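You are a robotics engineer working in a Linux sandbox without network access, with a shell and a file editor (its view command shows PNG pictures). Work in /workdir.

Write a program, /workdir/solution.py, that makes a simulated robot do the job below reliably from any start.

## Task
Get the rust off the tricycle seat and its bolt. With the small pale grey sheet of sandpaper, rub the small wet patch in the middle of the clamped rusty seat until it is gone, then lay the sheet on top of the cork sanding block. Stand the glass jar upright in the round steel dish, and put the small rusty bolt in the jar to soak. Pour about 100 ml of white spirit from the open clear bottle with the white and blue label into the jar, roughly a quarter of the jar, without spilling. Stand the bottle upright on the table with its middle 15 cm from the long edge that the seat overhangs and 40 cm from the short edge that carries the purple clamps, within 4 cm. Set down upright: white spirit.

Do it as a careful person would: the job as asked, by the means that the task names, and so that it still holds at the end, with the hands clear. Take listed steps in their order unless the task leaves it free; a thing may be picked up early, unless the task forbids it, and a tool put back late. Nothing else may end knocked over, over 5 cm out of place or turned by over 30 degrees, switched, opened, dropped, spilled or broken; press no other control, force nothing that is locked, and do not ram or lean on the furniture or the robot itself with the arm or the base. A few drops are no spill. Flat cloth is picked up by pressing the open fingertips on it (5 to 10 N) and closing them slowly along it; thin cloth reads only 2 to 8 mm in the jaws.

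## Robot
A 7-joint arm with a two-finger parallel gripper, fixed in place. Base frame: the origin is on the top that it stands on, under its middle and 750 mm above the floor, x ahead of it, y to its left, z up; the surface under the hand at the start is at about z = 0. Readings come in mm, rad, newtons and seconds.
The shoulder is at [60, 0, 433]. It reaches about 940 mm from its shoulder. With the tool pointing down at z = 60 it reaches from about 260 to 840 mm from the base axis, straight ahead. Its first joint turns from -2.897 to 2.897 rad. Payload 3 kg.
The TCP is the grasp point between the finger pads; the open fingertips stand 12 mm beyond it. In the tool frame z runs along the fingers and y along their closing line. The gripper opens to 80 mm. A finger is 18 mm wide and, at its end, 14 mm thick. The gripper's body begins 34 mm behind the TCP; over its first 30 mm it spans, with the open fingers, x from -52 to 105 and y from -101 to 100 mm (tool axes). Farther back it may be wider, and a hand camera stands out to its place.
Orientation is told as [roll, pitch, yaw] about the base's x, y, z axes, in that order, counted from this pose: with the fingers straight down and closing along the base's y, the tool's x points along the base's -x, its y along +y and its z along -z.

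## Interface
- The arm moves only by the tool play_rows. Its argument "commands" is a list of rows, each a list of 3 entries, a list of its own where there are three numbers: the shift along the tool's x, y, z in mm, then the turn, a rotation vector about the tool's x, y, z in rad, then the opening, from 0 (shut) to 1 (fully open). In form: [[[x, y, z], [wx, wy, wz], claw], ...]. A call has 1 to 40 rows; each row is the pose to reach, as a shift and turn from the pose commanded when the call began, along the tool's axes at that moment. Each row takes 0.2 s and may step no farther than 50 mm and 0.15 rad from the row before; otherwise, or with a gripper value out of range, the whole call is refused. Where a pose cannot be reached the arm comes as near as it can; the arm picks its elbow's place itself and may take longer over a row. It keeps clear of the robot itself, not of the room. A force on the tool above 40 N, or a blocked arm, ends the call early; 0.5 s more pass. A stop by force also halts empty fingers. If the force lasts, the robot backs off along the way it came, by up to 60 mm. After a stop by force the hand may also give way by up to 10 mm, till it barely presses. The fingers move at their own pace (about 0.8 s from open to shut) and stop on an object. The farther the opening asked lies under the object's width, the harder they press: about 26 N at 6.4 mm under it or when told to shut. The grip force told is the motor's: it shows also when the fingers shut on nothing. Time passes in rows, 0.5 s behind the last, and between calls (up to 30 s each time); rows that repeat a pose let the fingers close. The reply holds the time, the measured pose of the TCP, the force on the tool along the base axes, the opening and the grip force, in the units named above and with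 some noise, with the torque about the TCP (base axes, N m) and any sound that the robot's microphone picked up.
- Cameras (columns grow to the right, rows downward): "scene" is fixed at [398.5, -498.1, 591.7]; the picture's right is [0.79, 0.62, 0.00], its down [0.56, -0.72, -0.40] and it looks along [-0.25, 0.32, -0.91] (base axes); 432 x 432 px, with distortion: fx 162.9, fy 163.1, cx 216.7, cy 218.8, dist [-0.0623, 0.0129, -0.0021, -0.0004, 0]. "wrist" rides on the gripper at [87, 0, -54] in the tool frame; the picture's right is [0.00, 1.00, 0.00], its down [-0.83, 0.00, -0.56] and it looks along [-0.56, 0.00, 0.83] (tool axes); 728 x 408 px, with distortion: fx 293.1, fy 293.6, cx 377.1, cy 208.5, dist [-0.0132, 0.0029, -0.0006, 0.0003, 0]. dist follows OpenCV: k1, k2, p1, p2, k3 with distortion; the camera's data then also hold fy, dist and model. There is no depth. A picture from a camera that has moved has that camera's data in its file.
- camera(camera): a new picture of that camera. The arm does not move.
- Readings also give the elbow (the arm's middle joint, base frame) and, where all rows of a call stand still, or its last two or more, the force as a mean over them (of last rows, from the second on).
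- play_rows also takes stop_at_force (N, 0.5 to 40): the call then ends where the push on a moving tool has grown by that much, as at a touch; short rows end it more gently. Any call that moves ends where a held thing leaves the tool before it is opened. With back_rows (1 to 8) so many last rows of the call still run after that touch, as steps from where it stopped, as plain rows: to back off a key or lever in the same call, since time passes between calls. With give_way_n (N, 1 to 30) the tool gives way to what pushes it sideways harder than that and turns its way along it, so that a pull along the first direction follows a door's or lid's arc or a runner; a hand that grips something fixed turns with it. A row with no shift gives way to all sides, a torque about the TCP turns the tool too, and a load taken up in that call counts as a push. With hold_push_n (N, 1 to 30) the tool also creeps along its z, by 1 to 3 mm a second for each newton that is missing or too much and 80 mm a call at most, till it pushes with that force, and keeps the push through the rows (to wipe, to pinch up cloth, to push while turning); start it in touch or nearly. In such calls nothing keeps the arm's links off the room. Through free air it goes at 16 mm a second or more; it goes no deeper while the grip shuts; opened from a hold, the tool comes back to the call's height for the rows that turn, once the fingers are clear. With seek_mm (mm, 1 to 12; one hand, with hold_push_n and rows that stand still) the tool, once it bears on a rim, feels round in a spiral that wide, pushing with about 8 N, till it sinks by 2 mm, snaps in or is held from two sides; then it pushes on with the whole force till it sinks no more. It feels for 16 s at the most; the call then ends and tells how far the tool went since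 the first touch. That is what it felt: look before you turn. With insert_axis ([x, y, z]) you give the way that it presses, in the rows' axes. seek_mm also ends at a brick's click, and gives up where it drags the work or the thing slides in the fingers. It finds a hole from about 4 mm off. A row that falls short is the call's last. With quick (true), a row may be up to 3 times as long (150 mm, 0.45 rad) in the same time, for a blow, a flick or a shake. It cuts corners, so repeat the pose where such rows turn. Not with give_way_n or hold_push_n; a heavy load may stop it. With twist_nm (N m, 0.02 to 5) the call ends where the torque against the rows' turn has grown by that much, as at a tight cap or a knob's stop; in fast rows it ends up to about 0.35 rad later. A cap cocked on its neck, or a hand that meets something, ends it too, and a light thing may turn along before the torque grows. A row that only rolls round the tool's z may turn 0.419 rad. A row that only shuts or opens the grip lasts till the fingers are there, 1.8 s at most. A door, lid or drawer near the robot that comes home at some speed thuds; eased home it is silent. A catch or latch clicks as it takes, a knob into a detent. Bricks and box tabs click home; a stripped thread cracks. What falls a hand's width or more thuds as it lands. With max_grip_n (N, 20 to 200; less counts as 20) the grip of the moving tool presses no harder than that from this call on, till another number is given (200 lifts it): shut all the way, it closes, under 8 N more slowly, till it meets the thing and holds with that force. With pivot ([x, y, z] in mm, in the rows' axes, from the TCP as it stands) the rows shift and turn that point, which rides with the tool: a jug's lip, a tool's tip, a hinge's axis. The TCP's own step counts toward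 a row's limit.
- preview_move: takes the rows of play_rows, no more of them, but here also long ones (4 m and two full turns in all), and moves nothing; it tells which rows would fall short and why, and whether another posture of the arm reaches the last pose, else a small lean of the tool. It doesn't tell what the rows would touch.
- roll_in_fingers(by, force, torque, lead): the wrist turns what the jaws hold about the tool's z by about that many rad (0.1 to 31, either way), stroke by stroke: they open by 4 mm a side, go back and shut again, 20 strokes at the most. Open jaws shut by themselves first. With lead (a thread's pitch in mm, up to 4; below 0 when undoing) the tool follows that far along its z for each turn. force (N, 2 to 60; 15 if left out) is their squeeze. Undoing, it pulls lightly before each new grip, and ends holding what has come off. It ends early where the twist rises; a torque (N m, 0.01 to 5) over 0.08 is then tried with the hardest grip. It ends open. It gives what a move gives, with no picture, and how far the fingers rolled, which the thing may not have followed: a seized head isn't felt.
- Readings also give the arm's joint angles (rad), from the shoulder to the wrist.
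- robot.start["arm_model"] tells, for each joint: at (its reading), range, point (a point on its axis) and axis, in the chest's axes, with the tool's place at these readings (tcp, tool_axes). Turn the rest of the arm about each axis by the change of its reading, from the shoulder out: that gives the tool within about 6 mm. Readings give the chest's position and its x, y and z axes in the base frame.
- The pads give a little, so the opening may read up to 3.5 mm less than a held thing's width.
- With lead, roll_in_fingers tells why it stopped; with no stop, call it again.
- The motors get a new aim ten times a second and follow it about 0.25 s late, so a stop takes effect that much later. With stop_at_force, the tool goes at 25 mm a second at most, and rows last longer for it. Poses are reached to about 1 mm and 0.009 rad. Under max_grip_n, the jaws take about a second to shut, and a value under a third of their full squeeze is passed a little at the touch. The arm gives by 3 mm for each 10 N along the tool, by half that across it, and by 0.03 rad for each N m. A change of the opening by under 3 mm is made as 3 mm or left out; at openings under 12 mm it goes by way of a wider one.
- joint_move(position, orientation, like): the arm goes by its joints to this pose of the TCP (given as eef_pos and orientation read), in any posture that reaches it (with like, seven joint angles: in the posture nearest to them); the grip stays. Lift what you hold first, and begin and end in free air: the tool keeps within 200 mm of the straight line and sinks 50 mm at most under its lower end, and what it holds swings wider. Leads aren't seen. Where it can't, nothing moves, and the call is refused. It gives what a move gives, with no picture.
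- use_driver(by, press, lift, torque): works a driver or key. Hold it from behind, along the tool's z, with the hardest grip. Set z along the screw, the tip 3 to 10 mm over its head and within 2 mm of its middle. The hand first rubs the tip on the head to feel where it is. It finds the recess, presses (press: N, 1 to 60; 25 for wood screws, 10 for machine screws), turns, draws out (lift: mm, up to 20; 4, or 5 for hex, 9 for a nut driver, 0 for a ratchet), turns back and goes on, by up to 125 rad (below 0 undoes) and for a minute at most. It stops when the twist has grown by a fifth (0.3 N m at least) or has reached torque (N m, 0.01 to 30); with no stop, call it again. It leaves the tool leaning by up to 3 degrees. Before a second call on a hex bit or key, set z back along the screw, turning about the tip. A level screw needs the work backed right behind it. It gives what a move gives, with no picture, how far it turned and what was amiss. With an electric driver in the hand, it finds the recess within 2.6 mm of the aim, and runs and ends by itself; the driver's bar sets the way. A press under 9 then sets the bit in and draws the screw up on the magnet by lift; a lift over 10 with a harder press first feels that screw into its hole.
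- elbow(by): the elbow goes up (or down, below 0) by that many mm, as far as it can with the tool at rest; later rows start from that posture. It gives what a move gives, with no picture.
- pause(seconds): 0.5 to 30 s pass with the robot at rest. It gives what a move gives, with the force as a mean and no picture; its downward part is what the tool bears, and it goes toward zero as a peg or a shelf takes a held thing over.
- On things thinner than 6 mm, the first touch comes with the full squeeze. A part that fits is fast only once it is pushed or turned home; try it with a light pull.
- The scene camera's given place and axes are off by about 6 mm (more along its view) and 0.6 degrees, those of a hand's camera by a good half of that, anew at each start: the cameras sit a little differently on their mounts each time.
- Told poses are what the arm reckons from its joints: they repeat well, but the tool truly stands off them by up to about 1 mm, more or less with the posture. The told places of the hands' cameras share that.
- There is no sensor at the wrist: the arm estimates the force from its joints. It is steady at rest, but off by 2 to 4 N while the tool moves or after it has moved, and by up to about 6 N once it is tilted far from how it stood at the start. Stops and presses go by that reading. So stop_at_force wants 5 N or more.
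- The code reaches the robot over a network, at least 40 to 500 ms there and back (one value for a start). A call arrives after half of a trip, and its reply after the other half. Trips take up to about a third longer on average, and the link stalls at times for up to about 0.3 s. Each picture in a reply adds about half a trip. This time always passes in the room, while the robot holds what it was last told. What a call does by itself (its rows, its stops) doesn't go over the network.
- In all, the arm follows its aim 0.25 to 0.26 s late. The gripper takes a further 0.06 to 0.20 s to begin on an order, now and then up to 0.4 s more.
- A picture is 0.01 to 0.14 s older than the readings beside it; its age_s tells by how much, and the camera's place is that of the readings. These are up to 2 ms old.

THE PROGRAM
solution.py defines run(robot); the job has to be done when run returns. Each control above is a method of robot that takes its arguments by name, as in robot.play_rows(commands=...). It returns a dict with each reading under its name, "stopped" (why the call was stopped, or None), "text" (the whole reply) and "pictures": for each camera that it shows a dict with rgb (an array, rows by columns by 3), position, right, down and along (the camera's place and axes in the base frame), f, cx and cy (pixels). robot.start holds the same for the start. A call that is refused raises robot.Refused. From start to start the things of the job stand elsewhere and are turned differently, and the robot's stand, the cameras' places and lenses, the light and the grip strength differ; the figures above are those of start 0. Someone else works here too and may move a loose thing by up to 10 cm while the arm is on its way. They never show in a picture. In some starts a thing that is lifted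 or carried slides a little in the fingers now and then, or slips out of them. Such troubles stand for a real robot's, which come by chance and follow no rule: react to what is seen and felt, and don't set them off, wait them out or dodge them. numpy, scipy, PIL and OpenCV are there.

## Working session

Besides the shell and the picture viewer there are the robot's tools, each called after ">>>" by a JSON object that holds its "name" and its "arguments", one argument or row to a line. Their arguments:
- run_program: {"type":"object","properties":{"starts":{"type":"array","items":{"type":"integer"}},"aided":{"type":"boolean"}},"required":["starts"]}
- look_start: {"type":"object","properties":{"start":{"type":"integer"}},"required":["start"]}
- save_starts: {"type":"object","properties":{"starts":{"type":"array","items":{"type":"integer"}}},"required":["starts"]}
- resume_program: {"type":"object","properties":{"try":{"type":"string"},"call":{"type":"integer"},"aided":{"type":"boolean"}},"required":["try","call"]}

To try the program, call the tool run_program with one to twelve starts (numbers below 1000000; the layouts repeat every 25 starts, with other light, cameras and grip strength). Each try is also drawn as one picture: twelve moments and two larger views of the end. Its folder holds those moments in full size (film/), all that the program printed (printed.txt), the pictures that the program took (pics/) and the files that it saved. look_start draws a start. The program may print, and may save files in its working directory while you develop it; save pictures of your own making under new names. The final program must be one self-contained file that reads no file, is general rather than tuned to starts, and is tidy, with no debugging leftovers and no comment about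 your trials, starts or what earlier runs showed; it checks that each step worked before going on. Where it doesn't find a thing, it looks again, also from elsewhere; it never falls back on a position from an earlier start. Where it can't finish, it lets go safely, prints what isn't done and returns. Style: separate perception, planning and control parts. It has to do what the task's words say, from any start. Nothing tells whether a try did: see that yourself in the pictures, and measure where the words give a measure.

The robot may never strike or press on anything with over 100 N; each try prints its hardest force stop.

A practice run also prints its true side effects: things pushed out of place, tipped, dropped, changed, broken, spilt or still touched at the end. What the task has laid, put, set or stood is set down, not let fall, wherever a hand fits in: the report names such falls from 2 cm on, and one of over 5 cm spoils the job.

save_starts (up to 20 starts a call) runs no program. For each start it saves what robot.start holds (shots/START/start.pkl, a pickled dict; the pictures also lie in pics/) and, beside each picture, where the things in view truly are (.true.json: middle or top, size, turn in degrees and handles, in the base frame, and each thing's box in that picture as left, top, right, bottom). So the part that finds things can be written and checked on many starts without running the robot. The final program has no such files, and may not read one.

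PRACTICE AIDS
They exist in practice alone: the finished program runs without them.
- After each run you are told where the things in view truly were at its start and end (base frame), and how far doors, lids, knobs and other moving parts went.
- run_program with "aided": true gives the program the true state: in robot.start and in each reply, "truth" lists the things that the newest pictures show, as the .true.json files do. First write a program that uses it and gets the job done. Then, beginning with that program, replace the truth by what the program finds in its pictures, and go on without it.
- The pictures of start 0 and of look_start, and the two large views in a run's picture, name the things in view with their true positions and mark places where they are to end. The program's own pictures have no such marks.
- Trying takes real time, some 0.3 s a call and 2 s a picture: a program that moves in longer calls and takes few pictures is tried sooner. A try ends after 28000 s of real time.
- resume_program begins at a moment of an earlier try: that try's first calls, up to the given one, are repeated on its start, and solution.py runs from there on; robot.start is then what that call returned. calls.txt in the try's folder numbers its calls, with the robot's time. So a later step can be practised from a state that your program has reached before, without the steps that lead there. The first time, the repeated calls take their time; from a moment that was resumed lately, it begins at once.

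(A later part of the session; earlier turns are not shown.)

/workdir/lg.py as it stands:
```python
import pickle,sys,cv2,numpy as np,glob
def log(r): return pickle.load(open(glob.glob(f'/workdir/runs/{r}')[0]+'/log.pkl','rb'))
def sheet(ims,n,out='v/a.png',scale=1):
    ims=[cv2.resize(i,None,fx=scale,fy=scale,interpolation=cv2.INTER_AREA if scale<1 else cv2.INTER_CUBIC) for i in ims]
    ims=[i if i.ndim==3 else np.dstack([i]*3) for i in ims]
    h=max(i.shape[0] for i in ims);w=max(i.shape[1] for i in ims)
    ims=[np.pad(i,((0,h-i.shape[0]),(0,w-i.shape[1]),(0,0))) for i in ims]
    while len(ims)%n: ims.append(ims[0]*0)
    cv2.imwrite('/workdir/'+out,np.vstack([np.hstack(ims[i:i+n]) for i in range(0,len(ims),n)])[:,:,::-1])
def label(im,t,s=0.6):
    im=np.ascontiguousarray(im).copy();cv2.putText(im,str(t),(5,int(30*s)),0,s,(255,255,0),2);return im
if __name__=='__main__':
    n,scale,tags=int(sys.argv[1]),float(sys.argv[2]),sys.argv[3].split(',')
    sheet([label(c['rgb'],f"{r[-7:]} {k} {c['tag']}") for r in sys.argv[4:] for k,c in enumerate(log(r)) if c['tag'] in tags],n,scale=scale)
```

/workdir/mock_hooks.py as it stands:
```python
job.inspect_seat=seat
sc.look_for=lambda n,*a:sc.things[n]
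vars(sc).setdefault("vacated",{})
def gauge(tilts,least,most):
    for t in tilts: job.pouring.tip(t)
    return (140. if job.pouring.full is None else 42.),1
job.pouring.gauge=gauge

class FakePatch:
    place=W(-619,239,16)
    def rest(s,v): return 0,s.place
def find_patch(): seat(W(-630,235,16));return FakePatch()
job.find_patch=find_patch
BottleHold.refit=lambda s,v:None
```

```bash
cd /workdir; cat src/e_room.py; grep -n "class SheetHold" -A125 src/q_routes.py
```

```text
@dataclass
class Corner:
    """The bench's corner by the seat; length and width point along its edges, into the top."""
    place: np.ndarray
    length: np.ndarray
    width: np.ndarray

    def spot(self, from_long_edge, from_short_edge):
        return self.place + self.width * from_long_edge + self.length * from_short_edge

    @property
    def work_area(self):
        """The middle of the bench's end by the seat."""
        return self.spot(290.0, 290.0)

    def inside(self, points):
        """The distance from the nearest of the long edges and the short one; negative beyond them."""
        along, across = (points - self.place) @ self.length, (points - self.place) @ self.width
        return np.min([along, across, BENCH_WIDTH - across], 0)


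def find_clamps(overhead):
    share = overhead.mean(CLAMP_TOP - 10, purple, overhead.distances(10.0) < 0)
    place, score = overhead.grid.best(share)
    near = (np.linalg.norm(overhead.grid.xy - place[:2], axis=2) < 220) & (share > 0.4 * score)
    if not near.any():
        return place, 0.0
    cells = overhead.grid.xy[near]
    return at_height((cells.min(0) + cells.max(0)) / 2, 0), score


def find_corner(overhead, clamps):
    """Two square lines next to the clamps, with the top on one side of them and depth on the other."""
    edges, top = overhead.fused(0.0, edge_directions)[0], overhead.level(0.0, 60.0)
    offsets, bins = overhead.grid.at(0) - clamps, np.arange(-330.5, 331)

    def profile(values, yaw, cells):
        sums = np.histogram(offsets[cells] @ heading(yaw), bins, weights=values[cells])[0]
        return ndimage.gaussian_filter1d(sums, overhead.grid.cell) * overhead.grid.cell ** 2

    def lines(yaw, cells):
        return profile((edges * np.exp(-2j * yaw)).real, yaw, cells)

    def edge(inward, onward, farthest):
        along = offsets @ heading(onward)
        strip = (along > 100) & (along < 500)
        step = ndimage.correlate1d(profile(top, inward, strip), np.r_[-np.ones(60), np.ones(60)] / 120)
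        score = np.sqrt(lines(inward, strip).clip(0) * step.clip(0)) / 400 * (np.abs(bins[1:]) < farthest)
        return score.max(), heading(inward) * (bins[score.argmax()] + 0.5)

    def fit(length, width):
        (short, start), (long, side) = edge(length, width, 50), edge(width, length, 260)
        return Corner(clamps + start + side, heading(length), heading(width)), min(short, long) + 0.2 * max(short, long)

    strong = np.abs(edges) > 0.4
    square = max(around(720)[:180], key=lambda yaw: lines(yaw, strong).max() + lines(yaw + np.pi / 2, strong).max())
    return max((fit(yaw, yaw + hand * np.pi / 2) for yaw in square + around(4) for hand in (1, -1)), key=lambda f: f[1])


def find_seat(overhead, clamps):
    """The middle of the raised plate next to the clamps; the score is its share of a seat's area."""
    grid = overhead.grid
    raised_cells = blur(overhead.level(SEAT_TOP, 8.0) - overhead.level(0.0, 8.0), 8 / grid.cell) > 0.05
    raised_cells &= np.linalg.norm(grid.xy - clamps[:2], axis=2) < 260
    body = ndimage.binary_opening(ndimage.binary_fill_holes(raised_cells), overhead.distances(30.0, rim=0) < 0)
    labels, count = ndimage.label(body)
    if not count:
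        return clamps, 0.0
    cells = grid.xy[labels == 1 + np.argmax(np.bincount(labels.ravel())[1:])]
    return at_height(cells.mean(0), SEAT_TOP), len(cells) * grid.cell ** 2 / SEAT_AREA


def wet_look(view, points, cell):
    """A film of liquid veils the rust in grey, and does not darken it."""
    return greyness(view, points, cell) + 0.3 * view.sample(view.shade, points)


class Patch:
    """The greyest spot near the middle of the seat, and how much of it is still wet in later views."""

    PLAIN = 0.25

    def __init__(self, view, near):
        overhead = Overhead([view], Grid(near, 80, 1.0))
        self.grid, shape = overhead.grid, overhead.distances(PATCH_RADIUS)
        stands_out = (overhead.mean(SEAT_TOP + 1, wet_look, shape < -3)
                      - overhead.mean(SEAT_TOP + 1, wet_look, (shape > 6) & (shape < 18)))
        overhead.allowed = np.linalg.norm(self.grid.xy - near[:2], axis=2) < 40
        place, self.contrast = overhead.best(stands_out)
        look = blur(overhead.fused(SEAT_TOP + 1, wet_look)[0], 1.5)
        radii = np.linalg.norm(self.grid.xy - place[:2], axis=2)
        cells = (look > np.median(look[radii < 10]) - 0.45 * self.contrast) & (radii < 2 * PATCH_RADIUS)
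        self.cells = ndimage.binary_opening(cells, overhead.distances(5.0, rim=0) < 0) | (radii < 5)
        self.place = at_height(self.grid.xy[self.cells].mean(0), SEAT_TOP)

    def rest(self, view):
        """The share of the patch that is still wet, and the middle of that."""
        look, seen = Overhead([view], self.grid).fused(SEAT_TOP + 1, wet_look)
        ring = ndimage.binary_dilation(self.cells, iterations=15) & ~self.cells & seen
        if not ring.any():
            return 1.0, self.place
        wet = self.cells & ((blur(look, 1.5) > np.median(look[ring]) + 0.5 * self.contrast) | ~seen)
        return wet.sum() / self.cells.sum(), at_height(self.grid.xy[wet].mean(0), SEAT_TOP) if wet.any() else self.place


class Clutter:
    """Whatever else stands on the bench: the room that stereo shows to be taken, or does not show to be free."""

    CELL = 10.0
    IGNORED = 35.0
    top = 300.0

    def __init__(self, reliefs, corner, known):
        self.grid = Grid(corner.work_area, 720, self.CELL)
        levels = np.arange(self.IGNORED, self.top, self.CELL)
        points = np.stack([self.grid.at(z) for z in levels], 2)
        hits, passes = np.zeros((2, *points.shape[:3]))
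        for relief in reliefs:
            under = levels - relief.heights(points)
            hits += np.abs(under) <= self.CELL
            passes += under > self.CELL
        ground = self.grid.at(0)
        bare = blur(Overhead([], self.grid, reliefs).level(0.0, 20.0), 1.0) > 0.25
        unseen = (hits + passes == 0) & (~bare & (corner.inside(ground) > 0))[..., None]
        taken = (hits > passes) | ndimage.binary_opening(unseen, np.ones((3, 3, 3)))
        for solid in known:
            taken[replace(solid, wall=np.inf).distance(ground) < 30] = False
        groups = ndimage.label(taken)[0]
        taken &= np.isin(groups, groups[..., 0]) & (np.bincount(groups.ravel()) >= 25)[groups]
        self.raise_to((taken * levels).max(2))

    def raise_to(self, tops):
        columns = tops[..., None] >= np.arange(self.IGNORED, self.top + 150, self.CELL)
        self.tops, self.room = tops, ndimage.distance_transform_edt(~columns, self.CELL) - self.CELL / 2

    def covers(self, points):
        return self.distance(points * [1, 1, 0] + UP * self.IGNORED) < -1

    def give_up(self, thing):
        """Frees the place of a thing that was taken for clutter."""
        near = replace(thing, wall=np.inf).distance(self.grid.at(0)) < 30
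        self.raise_to(np.where(near, 0, self.tops))

    def distance(self, points):
        cells = (points - np.r_[self.grid.corner, self.IGNORED]) / self.CELL
        distances = ndimage.map_coordinates(self.room, cells.reshape(-1, 3).T, order=1, mode="nearest")
        return distances.reshape(cells.shape[:-1])
112:class SheetHold(Hold):
113-    """The sheet pinched into a fold; the fingers lean about their closing line, askew to the sheet's length."""
114-
115-    NAME, WIDTHS = "sheet", (1.0, 9.0)
116-    LIFT, LOWERING, CIRCLE, STROKE = 60.0, 35.0, 10.0, 54.0
117-
118-    def __init__(self, lean=0.0, skew=0.0):
119-        super().__init__(lean)
120-        self.skew = skew
121-        self.OPENING = 50.0 if abs(skew) < 30 * DEG else 36.0
122-        self.RELEASE_OPENING = self.OPENING + 6
123-
124-    @classmethod
125-    def all(cls):
126-        holds = [cls(lean * DEG, skew * DEG) for lean in (0, 20, -20, -35, -50) for skew in (0, -25, 25, -45, 45)]
127-        return sorted(holds, key=lambda hold: hold.cost)
128-
129-    @property
130-    def cost(self):
131-        return 2 * abs(self.lean) + 1.3 * abs(self.skew)
132-
133-    def at(self, foot, yaw):
134-        return self.with_point_on(np.array([FINGER_HALF_WIDTH * np.sign(self.lean), 0, TIP]), foot, yaw)
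135-
136-    def yaws(self, thing):
137-        return thing.yaw + self.skew + np.array([-1, 1]) * np.pi / 2
138-
139-    def grasps(self, thing):
140-        return [self.at(thing.place, yaw) for yaw in self.yaws(thing)]
141-
142-    @property
143-    def bulk(self):
144-        return np.array(list(itertools.product((-25, 25), (-30, 30), (0, 42))), float)
145-
146-    def take(self, thing, solids):
147-        """Pressed fingertips chatter unless they are drawn toward the robot, so room for that is preferred."""
148-        routes, costs = [], []
149-        for grasp, (drag, cost) in itertools.product(self.grasps(thing), ((18, 0.0), (9, 0.6), (0, 1.2))):
150-            end = shifted(grasp, -heading(outward(grasp)) * drag)
151-            routes.append([*self.way_in(grasp), grasp, end, raised(end, self.LIFT)])
152-            costs.append(self.cost + cost)
153-        fingers = np.vstack([finger_spheres(self.OPENING), self.spheres])
154-        return Stage(np.array(routes), solids, np.array(costs), fingers, margin=15, touched=[thing])
155-
156-    def wipe(self, spot, solids):
157-        """Down on a spot, round it, and off it along the fold; at the end of the reach, a little short of it."""
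158-        away, routes, costs = outward(spot), [], []
159-        for yaw, short, side in itertools.product(away + around(12), (0, 10, 20), (1, -1)):
160-            if side * np.cos(yaw - away) < 0.3:
161-                touch = self.at(spot - heading(away) * short, yaw)
162-                end = shifted(touch, heading(yaw) * side * self.STROKE)
163-                farthest = shifted(touch, heading(away) * self.CIRCLE)
164-                routes.append([raised(touch, 60), touch, farthest, end, raised(end, 60)])
165-                costs.append(short / 12)
166-        return Stage(np.array(routes), solids, np.array(costs), self.spheres, margin=10)
167-
168-    def circles(self, touch):
169-        """Twice round a pose, from it and back to it."""
170-        angles = np.linspace(0, 4 * np.pi, 60)
171-        radii = self.CIRCLE * np.minimum(np.minimum(angles, angles[::-1]) / 2, 1)
172-        return np.array([shifted(touch, offset) for offset in heading(angles) * radii[:, None]])
173-
174-    def lay(self, block, solids):
175-        turns = np.array([0, -20, 20, -40, 40]) * DEG
176-        return self.put(at_height(block.place, block.top), solids, (self.yaws(block) + turns[:, None]).ravel(),
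177-                        2 * np.repeat(np.abs(turns), 2), [block])
178-
179-
180-class JarHold(Hold):
181-    """The jar held by the wall of its neck, to one side of the fingers."""
182-
183-    NAME, OPENING, RELEASE_OPENING, WIDTHS = "jar", 36.0, 30.0, (2.0, 12.0)
184-    RISE, LIFT, LOWERING, SLACK = 30.0, 25.0, DISH_HEIGHT + 8, (15.0, 8.0)
185-    CARRY = dict(heights=(0, 220, 360), margin=8, may_jump=False)
186-    PACE = dict(step=25, turn=0.1)
187-    UPRIGHT = True
188-    GRIP_RADIUS, GRIP_HEIGHT = 36.5, 96.0
189-
190-    def __init__(self, lean, side):
191-        super().__init__(lean)
192-        self.side = side
193-
194-    @classmethod
195-    def all(cls):
196-        return [cls(lean * DEG, side) for lean in (0, -25, 25, -40) for side in (1, -1)]
197-
198-    @property
199-    def spheres(self):
200-        tool = self.at(np.zeros(3), 0.0)
201-        ring = cylinder(JAR_RADIUS, (0, 35, 70, JAR_HEIGHT))
202-        return np.c_[(ring - tool[:3]) @ axes_of(tool), np.zeros(len(ring))]
203-
204-    def at(self, foot, yaw):
205-        wall = foot + heading(yaw + self.side * np.pi / 2) * self.GRIP_RADIUS
206-        return pose(wall + UP * self.GRIP_HEIGHT, yaw, self.lean)
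207-
208-    def way_down(self, down):
209-        rim = down[:3] - self.at(UP * (DISH_FLOOR - DISH_HEIGHT), down[3])[:3]
210-        return [aimed(raised(down, self.LOWERING), rim, 12 * DEG, self.side * 20 * DEG), raised(down, self.LOWERING)]
211-
212-    @staticmethod
213-    def spot(dish, bolt):
214-        """In the dish, off its middle only to leave the hand room by the robot's own stand and by the bolt."""
215-        def merit(spot):
216-            return (min(STAND_PLATE.distance(spot), JAR_RADIUS + 20) + 0.3 * min(apart(spot, ARM_TRUNK.place), 260)
217-                    + 0.4 * min(apart(spot, bolt.place) if bolt else 0, 150) - 0.2 * apart(spot, dish.place))
218-        spots = [dish.place + heading(angle) * radius for radius in (0, 6, 12, 16) for angle in around(12)]
219-        return at_height(max(spots, key=merit), DISH_FLOOR)
220-
221-
222-class BoltHold(Hold):
223-    """The bolt held by the top of its shank, or across its middle if it lies."""
224-
225-    NAME, OPENING, RELEASE_OPENING, WIDTHS = "bolt", 30.0, 18.0, (2.0, 13.0)
226-    DROP_OPENING, SLACK = 13.0, (25.0, BOLT_HEIGHT)
227-
228-    @classmethod
229-    def all(cls):
230-        return [cls(lean * DEG) for lean in (0, -15, 15, -28, 28, -35, 35, -45, -55)]
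231-
232-    def at(self, foot, yaw):
233-        return self.with_point_on(np.array([4.0 * np.sign(self.lean), 0, TIP - 9]), foot + UP * BOLT_HEIGHT, yaw)
234-
235-    def grasps(self, thing):
236-        if thing.top == BOLT_HEIGHT:
237-            return super().grasps(thing)
```

```bash
cd /workdir; cat mock2.py; echo ----; cat shc.py; echo ----; cat pch.py; echo ---; sed -n 1,111p src/q_routes.py
```

```text
import mock,sys,lib
from mock import *
st=Job.steps.fget;Job.steps=property(lambda s:st(s)[:3])
pinch=Arm.pinch;LOG=[]
def t(s,drag,depth): LOG.append(f"drag{np.linalg.norm(drag):.0f} lean{s.angles[1]/DEG:.0f} open{s.opening:.0f}");pinch(s,drag,depth)
Arm.pinch=t
def two(a): LOG.clear();return one(a)+'  '+' '.join(LOG)
if __name__=='__main__':
    with Pool(2) as p:
        for o in p.imap(two,sys.argv[1:]): print(o,flush=True)
----
"""shc.py run:idx ... : crops round the true sheet"""
import sys,pickle,glob
from lib import *
from lg import sheet,label
ims=[]
for a in sys.argv[1:]:
    r,ks=a.split(':');run=glob.glob(f'runs/{r}*')[0]
    for k in ks.split(','):
        c=pickle.load(open(f'{run}/log/{int(k):03d}.pkl','rb'));v=View(c,c['tcp'],c['axes'],c['width']);t=[t for t in c['truth'] or [] if t['name']=='sandpaper']
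        x,y=v.project(np.array([t[0]['centre']]))[0] if t else (377,300)
        im=cv2.resize(cv2.getRectSubPix(np.asarray(c['rgb'],np.uint8),(220,150),(x,y)),(330,225),interpolation=cv2.INTER_CUBIC)
        ims.append(label(im,f"{r[-3:]}#{k} "+(f"z{t[0]['top_z']} {t[0]['lies_open']}" if t else ''),0.45))
sheet(ims,4,scale=1)
----
"""pch.py COLS run... : the seat inspections of runs, rectified; one row per run"""
import sys,pickle,glob
from lib import *
from lg import sheet,label
from dev2 import world
cols=int(sys.argv[1]);ims=[]
for r in sys.argv[2:]:
  for run in sorted(glob.glob(f'/workdir/runs/{r}*')):
    W,yaw,_,_=world(int(run.split('start')[-1]))
    for f in sorted(glob.glob(run+'/log/*.pkl')):
        c=pickle.load(open(f,'rb'))
        if 'inspect_seat' in c['tag'] or not c['tag']:
            v=View(c,c['tcp'],c['axes'],c['width']);v.correct(c['mount'])
            g=np.array([[W(-617+x,226+y,17) for x in np.arange(-80,80,.6)] for y in np.arange(80,-80,-.6)])
            ims.append(label(v.sample(v.rgb,g).clip(0,255).astype(np.uint8),run.split('/')[-1]+' '+f[-7:-4],0.45))
    while len(ims)%cols: ims.append(ims[-1]*0)
sheet(ims,cols,scale=min(1,5.2/cols))
---
CAMERA_PLACE, CAMERA_PITCH = np.array([87.0, 0.0, -54.0]), 34.2 * DEG


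def outward(place):
    return float(bearing(place[:2] - ARM_TRUNK.place))


def within_reach(place, nearest=350.0, farthest=680.0):
    radius = np.clip(apart(place, ARM_TRUNK.place), nearest, farthest)
    return at_height(ARM_TRUNK.place, place[2]) + heading(outward(place)) * radius


def aimed(tool_pose, target, up, aside):
    """The pose, shifted level till the target shows by these angles off the middle of the picture."""
    axes = axes_of(tool_pose)
    eye = tool_pose[:3] + axes @ CAMERA_PLACE
    ray = axes @ [np.sin(up - CAMERA_PITCH), np.tan(aside), np.cos(up - CAMERA_PITCH)]
    return shifted(tool_pose, target - eye - ray * (target[2] - eye[2]) / ray[2])


def panorama(place):
    """Ways to turn the upright hand about itself, high over a place."""
    place = within_reach(at_height(place, 420))
    arcs = [np.array([pose(place, outward(place) + turn * DEG) for turn in range(first, last + 1, 40)])
            for first, last in ((-100, 180), (-80, 160), (-40, 120))]
    return [[Stage(np.array([arc, arc[::-1]]), [], np.full(2, 0.5 * k), heights=(0,))] for k, arc in enumerate(arcs)]


def stereo_look(target, yaw, heights, solids):
    """Ways to two poses side by side that look at a target from above, about along a yaw."""
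    routes, costs = [], []
    for (rank, height), turn in itertools.product(enumerate(heights), np.array([0, -30, 30]) * DEG):
        place = within_reach(at_height(target - heading(yaw + turn) * height / 2, height))
        middle = pose(place, bearing(target - place))
        step = axes_of(middle)[:, 1] * height * 0.075
        routes.append([shifted(middle, -step), shifted(middle, step)])
        costs.append(0.3 * rank + abs(turn))
    return [[Stage(np.array(routes), solids, np.array(costs), heights=(0, 400))]]


def near_look(target, distance, elevations, solids, load, used=(), up=0.0):
    """Ways to see a target an angle up from the picture's middle, best from a new side with nothing in between."""
    ways = []
    for rank, elevation in enumerate(np.array(elevations) * DEG):
        routes, costs = [], []
        for yaw in around(12):
            sight = distance * (UP * np.sin(elevation) - heading(yaw) * np.cos(elevation))
            angles = pose(np.zeros(3), yaw, np.pi / 2 - elevation - CAMERA_PITCH + up)
            routes.append([shifted(angles, target + sight - axes_of(angles) @ CAMERA_PLACE)])
            line = target + np.linspace(0.15, 1, 12)[:, None] * sight
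            gap = min(solid.distance(line).min() for solid in [*solids, STAND_PLATE] if solid.distance(target) > 1)
            costs.append(0.3 * rank + np.clip(1 - gap / 35, 0, 1.5) + sum(abs(wrap(yaw - old)) < 1 for old in used))
        ways.append([Stage(np.array(routes), solids, np.array(costs), load)])
    return ways


class Hold:
    """A way to hold a thing. Its routes go by a pose with a good view and a near one to that of the grasp."""

    NAME, OPENING, RELEASE_OPENING, WIDTHS = None, FULL_OPENING, FULL_OPENING, (0.0, 0.0)
    RISE, LIFT, LOWERING, SLACK = 25.0, 50.0, 30.0, (25.0, 8.0)
    CARRY = dict(margin=15)
    PACE = {}
    UPRIGHT, SQUEEZE = False, 200.0

    def __init__(self, lean=0.0):
        self.lean = lean

    @property
    def cost(self):
        return abs(self.lean)

    @property
    def spheres(self):
        return finger_spheres(self.WIDTHS[1])

    @property
    def bulk(self):
        """Points round what is held, in tool axes."""
        directions = np.vstack([np.eye(3), -np.eye(3)])
        return (self.spheres[:, None, :3] + (self.spheres[:, None, 3:] + 5) * directions).reshape(-1, 3)

    def at(self, foot, yaw):
        """The tool's pose while the thing rests on the point foot."""
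        raise NotImplementedError

    def with_point_on(self, point, spot, yaw):
        angles = pose(np.zeros(3), yaw, self.lean)
        return shifted(angles, spot - axes_of(angles) @ point)

    def grasps(self, thing):
        return [self.at(thing.place, yaw) for yaw in around(24)]

    def way_in(self, grasp):
        near = raised(grasp, self.RISE)
        return [shifted(near, -75 * axes_of(grasp)[:, 2]), near]

    def way_down(self, down):
        return self.way_in(raised(down, self.LOWERING - self.RISE))

    def take(self, thing, solids):
        routes = [[*self.way_in(grasp), grasp, raised(grasp, self.LIFT)] for grasp in self.grasps(thing)]
        return Stage(np.array(routes), solids, self.cost, finger_spheres(self.OPENING), margin=15, touched=[thing])

    def put(self, foot, solids, yaws=around(24), costs=0.0, touched=()):
        downs = [self.at(foot, yaw) for yaw in yaws]
        routes = [[*self.way_down(down), down, *self.way_in(down)[::-1]] for down in downs]
        return Stage(np.array(routes), solids, costs, self.spheres, touched=list(touched), release=2,
                     load_after=finger_spheres(self.RELEASE_OPENING), **self.CARRY)
```

```bash
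cd /workdir; cat src/p_plan.py; cat src/s_scout.py
```

```text
def finger_spheres(opening):
    """The two fingers, as (x, y, z, radius) in tool axes."""
    return np.array([(0, side * (opening / 2 + y), z, radius) for side in (-1, 1)
                     for y, z, radius in ((7, 3, 10), (11, -13, 11), (20, -26, 11))], float)


@dataclass
class Stage:
    """Alternative routes for one piece of work, with what is carried and what is in the way."""
    routes: np.ndarray
    solids: list
    costs: np.ndarray = 0.0
    load: np.ndarray = field(default_factory=lambda: finger_spheres(FULL_OPENING))
    heights: tuple = (0.0, 200.0, 350.0)
    margin: float = 25.0
    may_jump: bool = True
    touched: list = field(default_factory=list)
    release: int = -1
    load_after: np.ndarray = None

    @property
    def on_the_way(self):
        """Things that a route may touch are kept clear of on the way to it."""
        return replace(self, solids=self.solids + self.touched)


@dataclass
class Plan:
    """A chosen route and the way to it: by the transit's waypoints, or by the joints to entry."""
    index: int
    route: np.ndarray
    posture: np.ndarray
    mark: float = 0.0
    transit: np.ndarray = None
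    entry: np.ndarray = None
    before: "Plan" = None


def hand_spheres():
    """The gripper, its camera and the arm's last link, as (x, y, z, radius) in tool axes."""
    body = [(x * side, y, z, 0) for x, z in ((24, -34), (30, -70), (30, -105))
            for side in (-1, 1) for y in np.linspace(-101, 101, 9)]
    camera = [(x, y, z, 0) for x in (60, 110) for y in (-18, 18) for z in (-50, -85)]
    box = [(-52, y, z, 0) for y in (-20, 20) for z in (-50, -85)]
    link = [(0, 0, -130, 48), (0, 0, -170, 50), (0, -60, -132, 32), (0, 0, -225, 55)]
    return np.array(body + camera + box + link, float)


def least_distance(points, centres, radii):
    """From each point to the nearest of some spheres, for many postures at once."""
    return (np.linalg.norm(points[:, :, None] - centres[:, None], axis=3) - radii).min(2)


class Planner:
    """Chooses routes and postures that keep the arm in reach, off its joint ends and off the room."""

    HAND = hand_spheres()
    # Spheres by their offsets along the fifth and sixth joint's axes, or the second's, and their radii.
    FOREARM = np.array([(0, 0, 58), (0, 75, 55), (-90, 70, 35), (-90, 0, 45), (-180, 30, 60), (-270, 0, 65),
                        (-360, 0, 70)])
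    SHOULDER = np.array([(offset, 90) for offset in (-75, -37, 0, 37, 75)])
    # The robot keeps its gripper a good way off its own trunk.
    GRIPPER, GRIPPER_BERTH = np.array([(0, side * y, z) for side in (-1, 1) for y, z in ((45, 3), (101, -34))]), 42.0
    UPPER_ARM_RADIUS, LEAST_CLEARANCE = 80.0, 3.0
    JUMP_HEIGHT = 360.0
    HIGH_REACH = (320.0, 720.0)
    BEAM = 12
    GOOD_MARK = 1.1

    def __init__(self, kinematics):
        self.kin = kinematics
        self.dead_ends, self.refused = [], []

    def clearance(self, q, stage):
        """The least distance of the arm, the hand and its load from the room and from the robot itself."""
        tcp, tool, points, axes = self.kin.forward(q)
        spheres = np.vstack([self.HAND, stage.load])
        hand = tcp[:, None] + spheres[:, :3] @ tool.transpose(0, 2, 1)
        forearm = points[:, 4, None] + self.FOREARM[:, :2] @ axes[:, 4:6]
        centres, radii = np.concatenate([hand, forearm], 1), np.r_[spheres[:, 3], self.FOREARM[:, 2]]
        load = slice(len(self.HAND), len(spheres))
        distance = centres[..., 2].copy()
        distance[:, load] = least_distance(hand[:, load], forearm, self.FOREARM[:, 2])
        shoulder = points[:, 1, None] + self.SHOULDER[:, :1] * axes[:, 1, None]
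        distance = np.minimum(distance, least_distance(centres, shoulder, self.SHOULDER[:, 1]))
        for solid in [*stage.solids, STAND_PLATE, STAND_MAST, ARM_TRUNK]:
            distance = np.minimum(distance, solid.distance(centres))
        upper_arm = np.stack([(points[:, 1] + points[:, 2]) / 2, points[:, 2], points[:, 3]], 1)
        gripper = tcp[:, None] + self.GRIPPER @ tool.transpose(0, 2, 1)
        return np.min([(distance - radii).min(1), STAND_MAST.distance(upper_arm).min(1) - self.UPPER_ARM_RADIUS,
                       ARM_TRUNK.distance(gripper).min(1) - self.GRIPPER_BERTH], 0)

    def rate(self, q, stage):
        """A mark of up to 1 for each posture; at 0 or below it cannot be used."""
        room = (self.clearance(q, stage) - self.LEAST_CLEARANCE) / stage.margin
        off_dead_ends = [5 * np.abs(q - end)[:, 1:].max(1) - 0.5 for end in self.dead_ends]
        return np.min([room, self.kin.ease(q), *off_dead_ends], 0).clip(max=1)

    def trace(self, q, routes, stage, usable=True, leaving=False):
        """Follows the routes from postures q; returns the last postures and marks, -inf where it does not go.

        When leaving, the first stretch does not count as long as it gets no worse."""
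        q, least, total, count = q.copy(), np.ones(len(q)) * usable, np.ones(len(q)), np.ones(len(q))
        leaving, best = np.full(len(q), leaving), self.rate(q, stage)
        for leg in range(routes.shape[1] - 1):
            first, change = routes[:, leg], routes[:, leg + 1] - routes[:, leg]
            steps = np.ceil(np.maximum(np.linalg.norm(change[:, :3], axis=1) / 25,
                                       np.abs(change[:, 3:]).max(1) / 0.15))
            for step in range(1, int(steps.max()) + 1):
                live = np.flatnonzero((least > 0) & (steps >= step))
                if len(live):
                    here = first[live] + change[live] * step / steps[live, None]
                    q[live], miss = self.kin.solve(q[live], here[:, :3], axes_of(here), 3)
                    marks = np.where(miss < 3, self.rate(q[live], stage), -np.inf)
                    best[live] = np.maximum(best[live], marks)
                    leaving[live] &= marks > best[live] - 0.05
                    least[live] = np.minimum(least[live], np.where(leaving[live], 1, marks))
                    total[live] += marks
                    count[live] += 1
        least = np.minimum(least, best)
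        return q, np.where(least > 0, 1 + 0.4 * np.log(least.clip(1e-3)) + 0.5 * total / count, -np.inf)

    def work_through(self, q, transits, routes, stage):
        """Traces the transits and then the routes, with the load left behind where it is released."""
        parts = [(transits, stage.on_the_way), (routes, stage)]
        if stage.load_after is not None:
            parts[1:] = [(routes[:, :stage.release + 1], stage),
                         (routes[:, stage.release:], replace(stage, load=stage.load_after))]
        marks = np.full(len(q), np.inf)
        for waypoints, part in parts:
            q, new_marks = self.trace(q, waypoints, part, marks > -np.inf, waypoints is transits)
            marks = np.minimum(marks, new_marks)
        return q, marks

    def swing(self, first, last, height, long_way):
        """Waypoints from pose to pose: up to a height, round the shoulder, and down."""
        hub = self.kin.shoulder[:2]
        ends = np.array([first, last])
        angles = bearing(ends[:, :2] - hub)
        twist = wrap(ends[1, 3] - ends[0, 3] - angles[1] + angles[0])
        ends[1, 3] = ends[0, 3] + angles[1] - angles[0] + twist - long_way * np.copysign(2 * np.pi, twist)
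        way = np.linspace(ends[0], ends[1], 6)
        radii = np.linspace(*np.linalg.norm(ends[:, :2] - hub, axis=1), 6)
        if height > ends[:, 2].min():
            radii = np.clip(radii, *self.HIGH_REACH)
        way[:, :2] = hub + radii[:, None] * heading(np.linspace(*angles, 6))[:, :2]
        way[:, 2] = np.maximum(way[:, 2], height)
        return np.vstack([ends[0], way, ends[1]])

    def by_rows(self, plans, stage):
        """All ways to go on from the end of one of the plans through a route of the stage."""
        options = []
        for plan, index, long_way in itertools.product(plans, range(len(stage.routes)), (0, 1)):
            first, last = plan.route[-1], stage.routes[index][0]
            for height in {max(height, min(first[2], last[2])) for height in stage.heights}:
                transit = self.swing(first, last, height, long_way)
                if abs(transit[-1, 3] - transit[0, 3]) < 1.7 * np.pi:
                    route = stage.routes[index] + (transit[-1] - last)
                    options.append(Plan(index, route, plan.posture, plan.mark, transit, before=plan))
        q, marks = self.work_through(*map(np.array, zip(*[(plan.posture, plan.transit, plan.route)
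                                                          for plan in options])), stage)
        for plan, posture, mark in zip(options, q, marks):
            change = np.abs(np.diff(plan.transit, axis=0))
            plan.posture = posture
            plan.mark += mark - change[:, :3].sum() / 8000 - change[:, 3:].sum() / 60
        return [plan for plan, mark in zip(options, marks) if mark > -np.inf]

    def aloft(self, poses, farther=0.0):
        """The poses, moved to where the arm is free to change its posture."""
        poses = poses.copy()
        outward = poses[..., :2] - self.kin.shoulder[:2]
        radius = np.linalg.norm(outward, axis=-1, keepdims=True)
        poses[..., :2] += outward * (np.clip(radius + farther, *self.HIGH_REACH) / radius - 1)
        poses[..., 2] = np.maximum(poses[..., 2], self.JUMP_HEIGHT)
        return poses

    def by_joints(self, start, stage):
        """All ways to rise, change posture high above the bench, and go down through a route."""
        here = start.route[-1]
        tops = [self.aloft(here, farther) for farther in (0, 100, 200)]
        ends = [np.r_[top[:4], lean, top[5]] for top in tops for lean in (here[4], 0.0)]
        rises = np.array([[here, via, end] for end in ends for via in (
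            np.r_[here[:2], end[2], here[3:]], here, np.r_[end[:2], here[2:]], np.r_[end[:2], here[2] + 40, end[3:]])])
        q, marks = self.trace(np.tile(start.posture, (len(rises), 1)), rises, stage.on_the_way, leaving=True)
        best = np.argmax(marks - 0.02 * np.arange(len(rises)))
        rise, risen, rise_mark = rises[best], q[best], marks[best]
        if rise_mark == -np.inf:
            return []
        routes = np.concatenate([stage.routes[:, :1], stage.routes], 1)
        routes[:, 0] = self.aloft(routes[:, 0])
        indices, entries = self.kin.postures(routes[:, 0])
        if not len(indices):
            return []
        q, marks = self.work_through(entries, routes[indices, :2], stage.routes[indices], stage)
        effort = 0.25 + np.abs(entries - risen).sum(1) / 60 + max(0.8 - rise_mark, 0)
        for share in np.linspace(0.1, 0.9, 9):
            between = risen + share * (entries - risen)
            marks[self.clearance(between, stage.on_the_way) < 20] = -np.inf
            effort += 0.2 * (self.kin.forward(between)[0][:, 2] < self.JUMP_HEIGHT - 45)
        for refused in self.refused:
            marks[np.abs(entries - refused)[:, :4].max(1) < 0.35] = -np.inf
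        return [Plan(index, routes[index], q[k], start.mark + marks[k] - effort[k], rise, entries[k], start)
                for k, index in enumerate(indices) if marks[k] > -np.inf]

    def detours(self, start, stage):
        """Plans that only bring the hand to other free places near by, to set out from."""
        here = start.route[-1]
        shifts = [np.zeros(3), *heading(around(8)) * 130]
        ways = np.array([[here, raised(here, rise), here + np.r_[shift + UP * rise, turn, 0, 0]]
                         for rise in (0, 90, 180) for shift in shifts for turn in (0.0, -0.8, 0.8)])
        q, marks = self.trace(np.tile(start.posture, (len(ways), 1)), ways, stage.on_the_way, leaving=True)
        marks += self.rate(q, stage.on_the_way) - 2.5
        return self.best_few([Plan(-1, way[-1:], posture, mark, way)
                              for way, posture, mark in zip(ways, q, marks) if mark > -np.inf])

    def best_few(self, plans):
        beam = []
        for plan in sorted(plans, key=lambda plan: -plan.mark):
            if len(beam) < self.BEAM and all(np.abs(plan.posture - kept.posture).max() > 0.25 for kept in beam):
                beam.append(plan)
        return beam

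    def search(self, beam, stages):
        """How many of the stages can be done one after another, and the best plan for the last of them."""
        for depth, stage in enumerate(stages):
            plans = self.by_rows(beam, stage)
            if stage.may_jump:
                plans += [plan for before in beam[:2] for plan in self.by_joints(before, stage)]
            if not plans:
                return depth, beam[0]
            costs = np.broadcast_to(stage.costs, len(stage.routes))
            for plan in plans:
                plan.mark -= costs[plan.index] + 0.5 * self.kin.swivel(plan.posture)[0]
            beam = self.best_few(plans)
        return len(stages), beam[0]

    def best_way(self, starts, ways):
        """The index of the way that goes farthest and best, and the plan for its first stage, or None."""
        results = []
        for stages in ways:
            to_beat = self.GOOD_MARK * len(stages) - np.min(stages[0].costs)
            if any(depth == len(stages) and plan.mark > to_beat for depth, plan in results):
                break
            results.append(self.search(starts, stages))
        way = max(range(len(results)), key=lambda k: (results[k][0], results[k][1].mark))
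        depth, plan = results[way]
        for _ in range(depth - 1):
            plan = plan.before
        return way, plan if depth else None

    def choose(self, here, q, ways):
        """Of several ways, each a list of stages, the index of the best and the plan for its first stage."""
        start = Plan(-1, here[None], q)
        way, plan = self.best_way([start], ways)
        if plan is None and not ways[0][0].may_jump and (starts := self.detours(start, ways[0][0])):
            way, plan = self.best_way(starts, ways)
        if plan is None:
            raise NoWay("there is no clear way for the arm")
        if plan.before is not start:
            plan.transit = np.vstack([plan.before.transit, plan.transit])
        return way, plan
class Scout:
    """Moves the hand's camera about till the scene is made out, and brings the hand to things."""

    LOOKS = {"bottle": (130, 270), "dish": (20, 260), "jar": (70, 220), "block": (30, 210), "sheet": (0, 190),
             "bolt": (15, 190)}
    # From the long edge, from the short edge, and the least height to look from.
    TOUR = [(140, 370, 280), (140, 620, 400), (400, 620, 400), (470, 380, 280), (470, 130, 280)]

    def __init__(self, arm, planner, scene):
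        self.arm, self.planner, self.scene = arm, planner, scene
        self.hold = None
        self.turns = itertools.cycle(np.array([0, 60, -60, 120, -120, 180]) * DEG)

    @property
    def load(self):
        return finger_spheres(self.arm.width) if self.hold is None else self.hold.spheres

    def obstacles(self, *but):
        return self.scene.obstacles(*but, self.hold and self.hold.NAME)

    def view(self):
        view = View(self.arm.picture(), self.arm.place, self.arm.axes, self.arm.width)
        view.correct(self.scene.mount)
        return view

    def view_past_load(self):
        view = self.view()
        if self.hold:
            view.hide(view.at_hand(self.hold.bulk))
        return view

    def go(self, ways):
        """Brings the hand to the beginning of the best route; returns the way's index and that route."""
        for _ in range(4):
            way, plan = self.planner.choose(self.arm.pose, self.arm.joints, ways)
            if self.arm.enter(plan, **(self.hold.PACE if self.hold else {})):
                return way, plan.route
            self.planner.refused.append(plan.entry)
        raise NoWay("the robot refuses the postures that lead there")

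    def can_go(self, ways):
        try:
            return bool(self.planner.choose(self.arm.pose, self.arm.joints, ways))
        except NoWay:
            return False

    def views_along(self, ways):
        """A view from each pose of a route, if the arm can get there."""
        try:
            _, route = self.go(ways)
        except NoWay:
            return []
        views = [self.view_past_load()]
        for tool_pose in route[1:]:
            self.arm.move(tool_pose)
            views.append(self.view_past_load())
        return views

    def tour(self):
        """Stereo pairs of views of the seat and all over the bench next to it, from other sides each time."""
        scene, turn, pairs = self.scene, next(self.turns), []
        for target, lowest in [(scene.seat.place, 280), *((scene.corner.spot(*spot), z) for *spot, z in self.TOUR)]:
            yaw, heights = bearing(target - scene.corner.work_area) + turn, np.arange(lowest, 401, 60)
            pairs.append(self.views_along(stereo_look(target, yaw, heights, self.obstacles())))
        return [pair for pair in pairs if pair]

    def survey(self):
        scene = self.scene
        scene.add(self.views_along(panorama(self.arm.place)))
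        scene.sketch(self.arm.place)
        for turn in np.array([-60, 60, 180]) * DEG:
            scene.add(self.views_along(stereo_look(scene.middle, outward(scene.middle) + turn, [400], [])))
        scene.build()
        for _ in range(3):
            for pair in self.tour():
                scene.add(pair)
            if scene.build():
                return
        raise Trouble("the seat and the bench's edges are not to be made out")

    def look_from(self, target, distance, elevations=(56, 42, 28), used=()):
        self.go(near_look(target, distance, elevations, self.obstacles(), self.load, used, 14 * DEG * bool(self.hold)))

    def find(self, name, near):
        """Looks for a thing round a place, from where the hand is and past what it holds."""
        return self.scene.look_for(name, self.view_past_load(), near)

    def places_to_search(self, name):
        """Where a thing was last seen, to be looked at from two sides, and then what a new tour suggests."""
        yield from [self.scene.things[name].place] * 2
        yield from self.scene.guesses(name, self.tour())

    def locate(self, name):
        """Looks for a thing from near by till it is found."""
        self.scene.unsure.add(name)
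        if self.hold and self.hold.UPRIGHT:
            raise Trouble(f"the {name} is not to be seen past the {self.hold.NAME}")
        height, distance = self.LOOKS[name]
        for place in self.places_to_search(name):
            try:
                self.look_from(place + UP * height, distance, used=[self.arm.angles[0]])
            except NoWay:
                continue
            if self.find(name, place):
                return self.scene.things[name]
        raise Lost(f"the {name} is not to be seen")

    def see(self, name):
        """Finds a thing again: from where the hand is, or else from elsewhere."""
        return self.find(name, self.scene.things[name].place) or self.locate(name)

    def approach(self, name, ways_to):
        """Goes to where a route to a thing begins, and fits the route to what is seen from there."""
        for _ in range(5):
            planned = self.scene.things[name]
            try:
                way, route = self.go(ways_to(planned))
            except NoWay:
                self.scene.unsure.add(name)
                raise
            seen = self.find(name, planned.place)
            if seen is None:
                self.locate(name)
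            elif (np.linalg.norm(seen.place - planned.place) < 10 and abs(seen.top - planned.top) < 1
                  and abs(np.sin(seen.yaw - planned.yaw)) < 0.12):
                return way, shifted(route, seen.place - planned.place)
        raise Trouble(f"the {name} is not where it is looked for")
```

```bash
cd /workdir; cat mock.py; cat dev2.py | head -60; cat ver.py
```

```text
"""Offline run of the job's control and planning: perfect arm, no perception. usage: mock.py run_or_start ..."""
import sys,os,time,pickle,glob
import lib
from lib import *
from dev2 import world,sheet_of
from multiprocessing import Pool
class Refused(Exception): pass
class Fake:
    Refused=Refused
    def __init__(s,S):
        s.start=pickle.load(open(f'/workdir/shots/{S%25}/start.pkl','rb'));s.kin=Kinematics(s.start);s.q=np.array(s.start['joint angles'])[None];s.w=80;s.t=0;s.job=None
        s.p=np.array(s.start['eef_pos']);s.R=Rotation.from_euler('xyz',s.start['orientation']).as_matrix()@TOOL_DOWN;s.jumps=0;s.ease=9
    def read(s,stopped=None):
        with warnings.catch_warnings(action='ignore'): o=Rotation.from_matrix(s.R@TOOL_DOWN).as_euler('xyz')
        return {'eef_pos':s.p,'orientation':o,'joint angles':s.q[0],'gripper_width':s.w,'stopped':stopped,'clock':s.t,'grip_force':26,'force':[0,0,0]}
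    def play_rows(s,commands,stop_at_force=None,**k):
        assert len(commands)<=40
        p,R=s.p,s.R;last=(np.zeros(3),Rotation.identity())
        for sh,tu,cl in commands:
            r=Rotation.from_rotvec(tu)
            if np.linalg.norm(sh-last[0])>50 or (last[1].inv()*r).magnitude()>0.15 or not 0<=cl<=1: raise Refused('row')
            last=(np.array(sh),r);s.p,s.R=p+R@sh,R@r.as_matrix();s.q,miss=s.kin.solve(s.q,s.p,s.R,8);s.t+=0.2;s.ease=min(s.ease,s.kin.ease(s.q)[0])
            if miss[0]>5: print('   short',miss)
            s.w=cl*80 if cl>0 else (70 if s.R[2,0]>0.9 or s.w==70 else 0 if abs(s.w-13)<0.01 or s.w==0 else 4)
        s.t+=0.5
        if stop_at_force==5.0: s.p=s.p+UP*(8 if abs(s.w-4)>0 or not isinstance(s.job.scout.hold,BoltHold) else 5);return s.read('touch')
        return s.read()
    def joint_move(s,position,orientation,like):
        s.p=np.array(position);s.R=Rotation.from_euler('xyz',orientation).as_matrix()@TOOL_DOWN;s.q=np.array(like)[None];s.t+=4;s.jumps+=1;return s.read()
    def elbow(s,by):
        z0=s.kin.forward(s.q)[2][0,3,2]
        for _ in range(60):
            tcp,tool,pts,ax=s.kin.forward(s.q);J=np.concatenate([np.cross(ax,tcp[:,None]-pts)/300,ax],2)[0];n=np.linalg.svd(J.T)[2][-1]
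            qs,m=s.kin.solve(s.q+np.array([n,-n])*0.05,s.p,s.R,4);z=s.kin.forward(qs)[2][:,3,2]*np.sign(by)-1e3*(m>1);k=z.argmax()
            if z[k]<=pts[0,3,2]*np.sign(by) or abs(pts[0,3,2]-z0)>abs(by): break
            s.q=qs[k][None]
        return s.read()
    def pause(s,seconds): s.t+=seconds;return s.read()
class U:
    top=300
    def __init__(s,fx): s.fx=fx
    def distance(s,p): return np.min([f.distance(p) for f in s.fx[1:]],0)
def one(arg):
    S=int(arg.split('start')[-1]);robot=Fake(S);job=robot.job=Job(robot);sc=job.scene;W,yaw,th,fx=world(S);out=[]
    if 'start' in arg:
        st=pickle.load(open(f'runs/{arg}/before_rub_patch.pkl','rb'));vars(sc).update(st['scene']);job.arm.angles=st['angles'];robot.p=st['pose'][:3];robot.R=axes_of(st['pose']);robot.q=st['joints'][None];job.arm.reading=robot.read()
    else:
        hid={2:(-284,-117),5:(-448,-189),7:(-487,-87),19:(-470,-197),21:(-432,-169),22:(-486,-61)}
        sc.things=dict(th,sheet=replace(sheet_of(W,yaw),place=W(-440,0,0)));sc.things.setdefault('bolt',Solid(W(*hid.get(S,(-500,-60)),0) if S else np.array([69.,-160,0]),6,29.))
        sc.seat=Solid(W(-622,240,16),85,16);sc.clutter=U(fx);sc.corner=Corner(W(-720,270,0),heading(yaw),heading(yaw-np.pi/2));sc.middle=W(-440,0,0)
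    job.scout.view=lambda:None;job.scout.find=lambda n,p:sc.things[n]
    job.line_up=lambda h,g:g
    def seat(target,used=()):
        job.scout.look_from(target,165,(22,27,34,45))
    exec(open('mock_hooks.py').read(),dict(globals(),**locals()))
    ch=job.scout.planner.choose;se=job.scout.planner.search;lack=[]
    def search(st,stages): r=se(st,stages);lack.append(len(stages)-r[0]);return r
    job.scout.planner.search=search
    def choose(*a):
        lack.clear();pickle.dump((Planner(robot.kin),*a),open(f'v/last{S}.pkl','wb'));w,p=ch(*a)
        if min(lack): pickle.dump((Planner(robot.kin),*a),open(f'v/lack{S}.pkl','wb'))
        out.append(f"{'?'*min(lack)}{w or ''}{'j' if p.entry is not None else ''}{'!' if p.mark<0.25 else '.'}");return w,p
    job.scout.planner.choose=choose
    t=time.time()
    for words,step in job.steps[1:]:
        out.append(' '+step.__name__[:5]+':')
        try: step()
        except (Trouble,Refused) as e: out.append(f'FAIL({e})');break
        if step.__name__=='pour': out.append(f"lip{job.pouring.lay_path().heights[-3]:.0f}")
    return f"{arg} {time.time()-t:.0f}s sim{robot.t:.0f} ease{robot.ease:.2f}"+''.join(out)
if __name__=='__main__':
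    with Pool(2) as p:
        for o in p.imap(one,sys.argv[1:]): print(o,flush=True)
import sys,os;sys.path.insert(0,'/workdir')
from lib import *
np.set_printoptions(precision=2,suppress=True,linewidth=200)
import pickle
def world(s):
    cwd=os.getcwd();os.chdir('/workdir')
    import tab2;th=tab2.truth(s%25);o,R,yaw,a=tab2.frame(th);os.chdir(cwd)
    yaw*=DEG;B=Rotation.from_rotvec(UP*yaw).as_matrix();o=at_height(o,0)
    W=lambda *p:o+B@np.array(p,float)
    g=lambda n:at_height(th[n]['centre'],0)
    things=dict(jar=Solid(g('glass jar'),43,100),dish=Solid(g('steel parts dish'),75,42,wall=5),bottle=Solid(g('white spirit bottle'),38,243),
      block=Solid(g('sanding block'),0,30,(55,31),th['sanding block']['yaw']*DEG))
    if 'rusty bolt' in th: things['bolt']=Solid(g('rusty bolt'),6,29)
    fixed=[Solid(W(-617,265,0),90,16),Solid(W(-720,90,0),0,58,(40,15),yaw),Solid(W(-720,250,0),0,58,(40,15),yaw),Solid(W(-25,-50,0),0,240,(100,45),yaw),Solid(W(-40,135,0),0,265,(100,45),yaw),Solid(W(100,100,0),0,250,(100,200),yaw)]
    return W,yaw,things,fixed
def say(a,tag=''):
    r=a.reading
    extra={k:v for k,v in r.items() if k not in ('stopped','text','clock','eef_pos','orientation','force','moment','gripper_width','grip_force','joint angles','elbow',"joints allow a turn about the tool's z of",'chest position','chest axes','truth','pictures','arm_model')}
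    print(tag,'t',r['clock'],r['eef_pos'],'F',r['force'],'M',r['moment'],'w',r['gripper_width'],r['grip_force'],(r['stopped'] or '')[:60],{k:v for k,v in extra.items() if not k.startswith('stop')} or '')
def kin_of(s): return Kinematics(pickle.load(open(f'/workdir/shots/{s}/start.pkl','rb')))

def jar_spot(dish):
    spots=[dish+heading(a)*r for r in (0,6,12,17) for a in around(12)]
    return max(spots,key=lambda p:min(STAND_PLATE.distance(p),JAR_RADIUS+20)+0.3*min(apart(p,ARM_TRUNK.place),260)-0.2*apart(p,dish))+UP*14
def sheet_of(W,yaw): return Solid(W(-440,0,1),0,1,(42,19),yaw+13*DEG)
"""ver.py RUNPREFIX... : verify unaided runs from their pics: volumes; montage seat before/after, sheet on block, jar before pour, last view"""
import sys,glob,json
from lib import *
from lg import sheet,label
from dev2 import world
from multiprocessing import Pool
CAM=np.array([[0,1,0],[-0.827,0,-0.562],[-0.562,0,0.827]]).T
def load(f):
    c=json.load(open(f));c['rgb']=cv2.imread(f[:-4]+'png')[:,:,::-1]
    A=Rotation.from_matrix(np.array([c[k] for k in('right','down','along')]).T@CAM.T).as_matrix()
    return View(c,np.array(c['position'])-A@CAMERA_PLACE,A,70)
def crop(v,p,half,t):
    x,y=v.project(np.array([p]))[0];s=int(half*v.sharpness(np.array(p)))
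    return label(cv2.resize(cv2.getRectSubPix(v.rgb.astype(np.uint8),(2*s,2*s),(x,y)),(200,200),interpolation=cv2.INTER_CUBIC),t,0.4)
def one(run):
    S=int(run.split('start')[-1]);W,yaw,th,_=world(S);V=[load(f) for f in sorted(glob.glob(run+'/pics/*wrist.json'))];ims=[]
    P=W(-619,239,17);off=lambda v,p:np.abs((v.project(np.array([p]))[0]-[364,204])/[364,204]).max()
    seat=[k for k,v in enumerate(V) if np.linalg.norm(v.place-P)<215 and off(v,P)<0.7 and v.place[2]<150]
    for k in (seat[0],seat[-1]):
        g=np.array([[W(-619+x,239+y,17) for x in np.arange(-70,70,.7)] for y in np.arange(70,-70,-.7)])
        ims.append(label(V[k].sample(V[k].rgb,g).clip(0,255).astype(np.uint8),f'{S} seat {k}',0.4))
    B=th['block'].place+UP*30;k=[k for k,v in enumerate(V) if k>seat[-1] and np.linalg.norm(v.place-B)<260 and off(v,B)<0.9]
    k=[j for j in k if j-1 in k or j==k[0]];k=max(j for j in k if j<k[0]+5)
    ims.append(crop(V[k],B,75,f'block {k}'))
    G=[k for k,v in enumerate(V) if abs(v.hand_axes[2,0])<0.3 and abs(v.hand_axes[2,1])>0.5 and k>seat[-1]]
    D=th['dish'].place+UP*50;out=''
    if G:
        ims.append(crop(V[G[0]-1],D,75,f'jar {G[0]-1}'))
        tilt=[np.arccos(V[k].hand_axes[2,0])/DEG for k in G]
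        starts=[0]+[i for i in range(2,len(G)) if tilt[i]>tilt[i-1]+2.5 and tilt[i]>89];groups=np.split(G,starts[1:]);hold=BottleHold();vols=np.arange(2.5,250,2.5);res=[]
        for g in (groups[0],groups[-1]):
            ev=[]
            for k in g: hold.refit(V[k]);ev.append(shore_evidence(V[k],hold.bottle,vols))
            ev=np.mean(ev,0);res+=[vols[ev.argmax()],round(ev.max(),1)]
        out=f'{res[0]}({res[1]}) -> {res[2]}({res[3]}) poured {res[0]-res[2]} rounds {len(groups)-1}'
        ims.append(crop(V[G[-1]],V[G[-1]].at_hand(hold.bottle.at(140)),45,'left'))
    else: ims+=[ims[0]*0]*2
    ims.append(cv2.resize(V[-1].rgb.astype(np.uint8),(357,200),interpolation=cv2.INTER_AREA))
    return f"{S} goal {W(-320,120,0)[:2].round()} {out}",np.hstack(ims)
if __name__=='__main__':
    with Pool(2) as p: R=p.map(one,sorted(sum([glob.glob(f'runs/{a}*') for a in sys.argv[1:]],[])))
    for t,_ in R: print(t)
    sheet([i for _,i in R],1)
```

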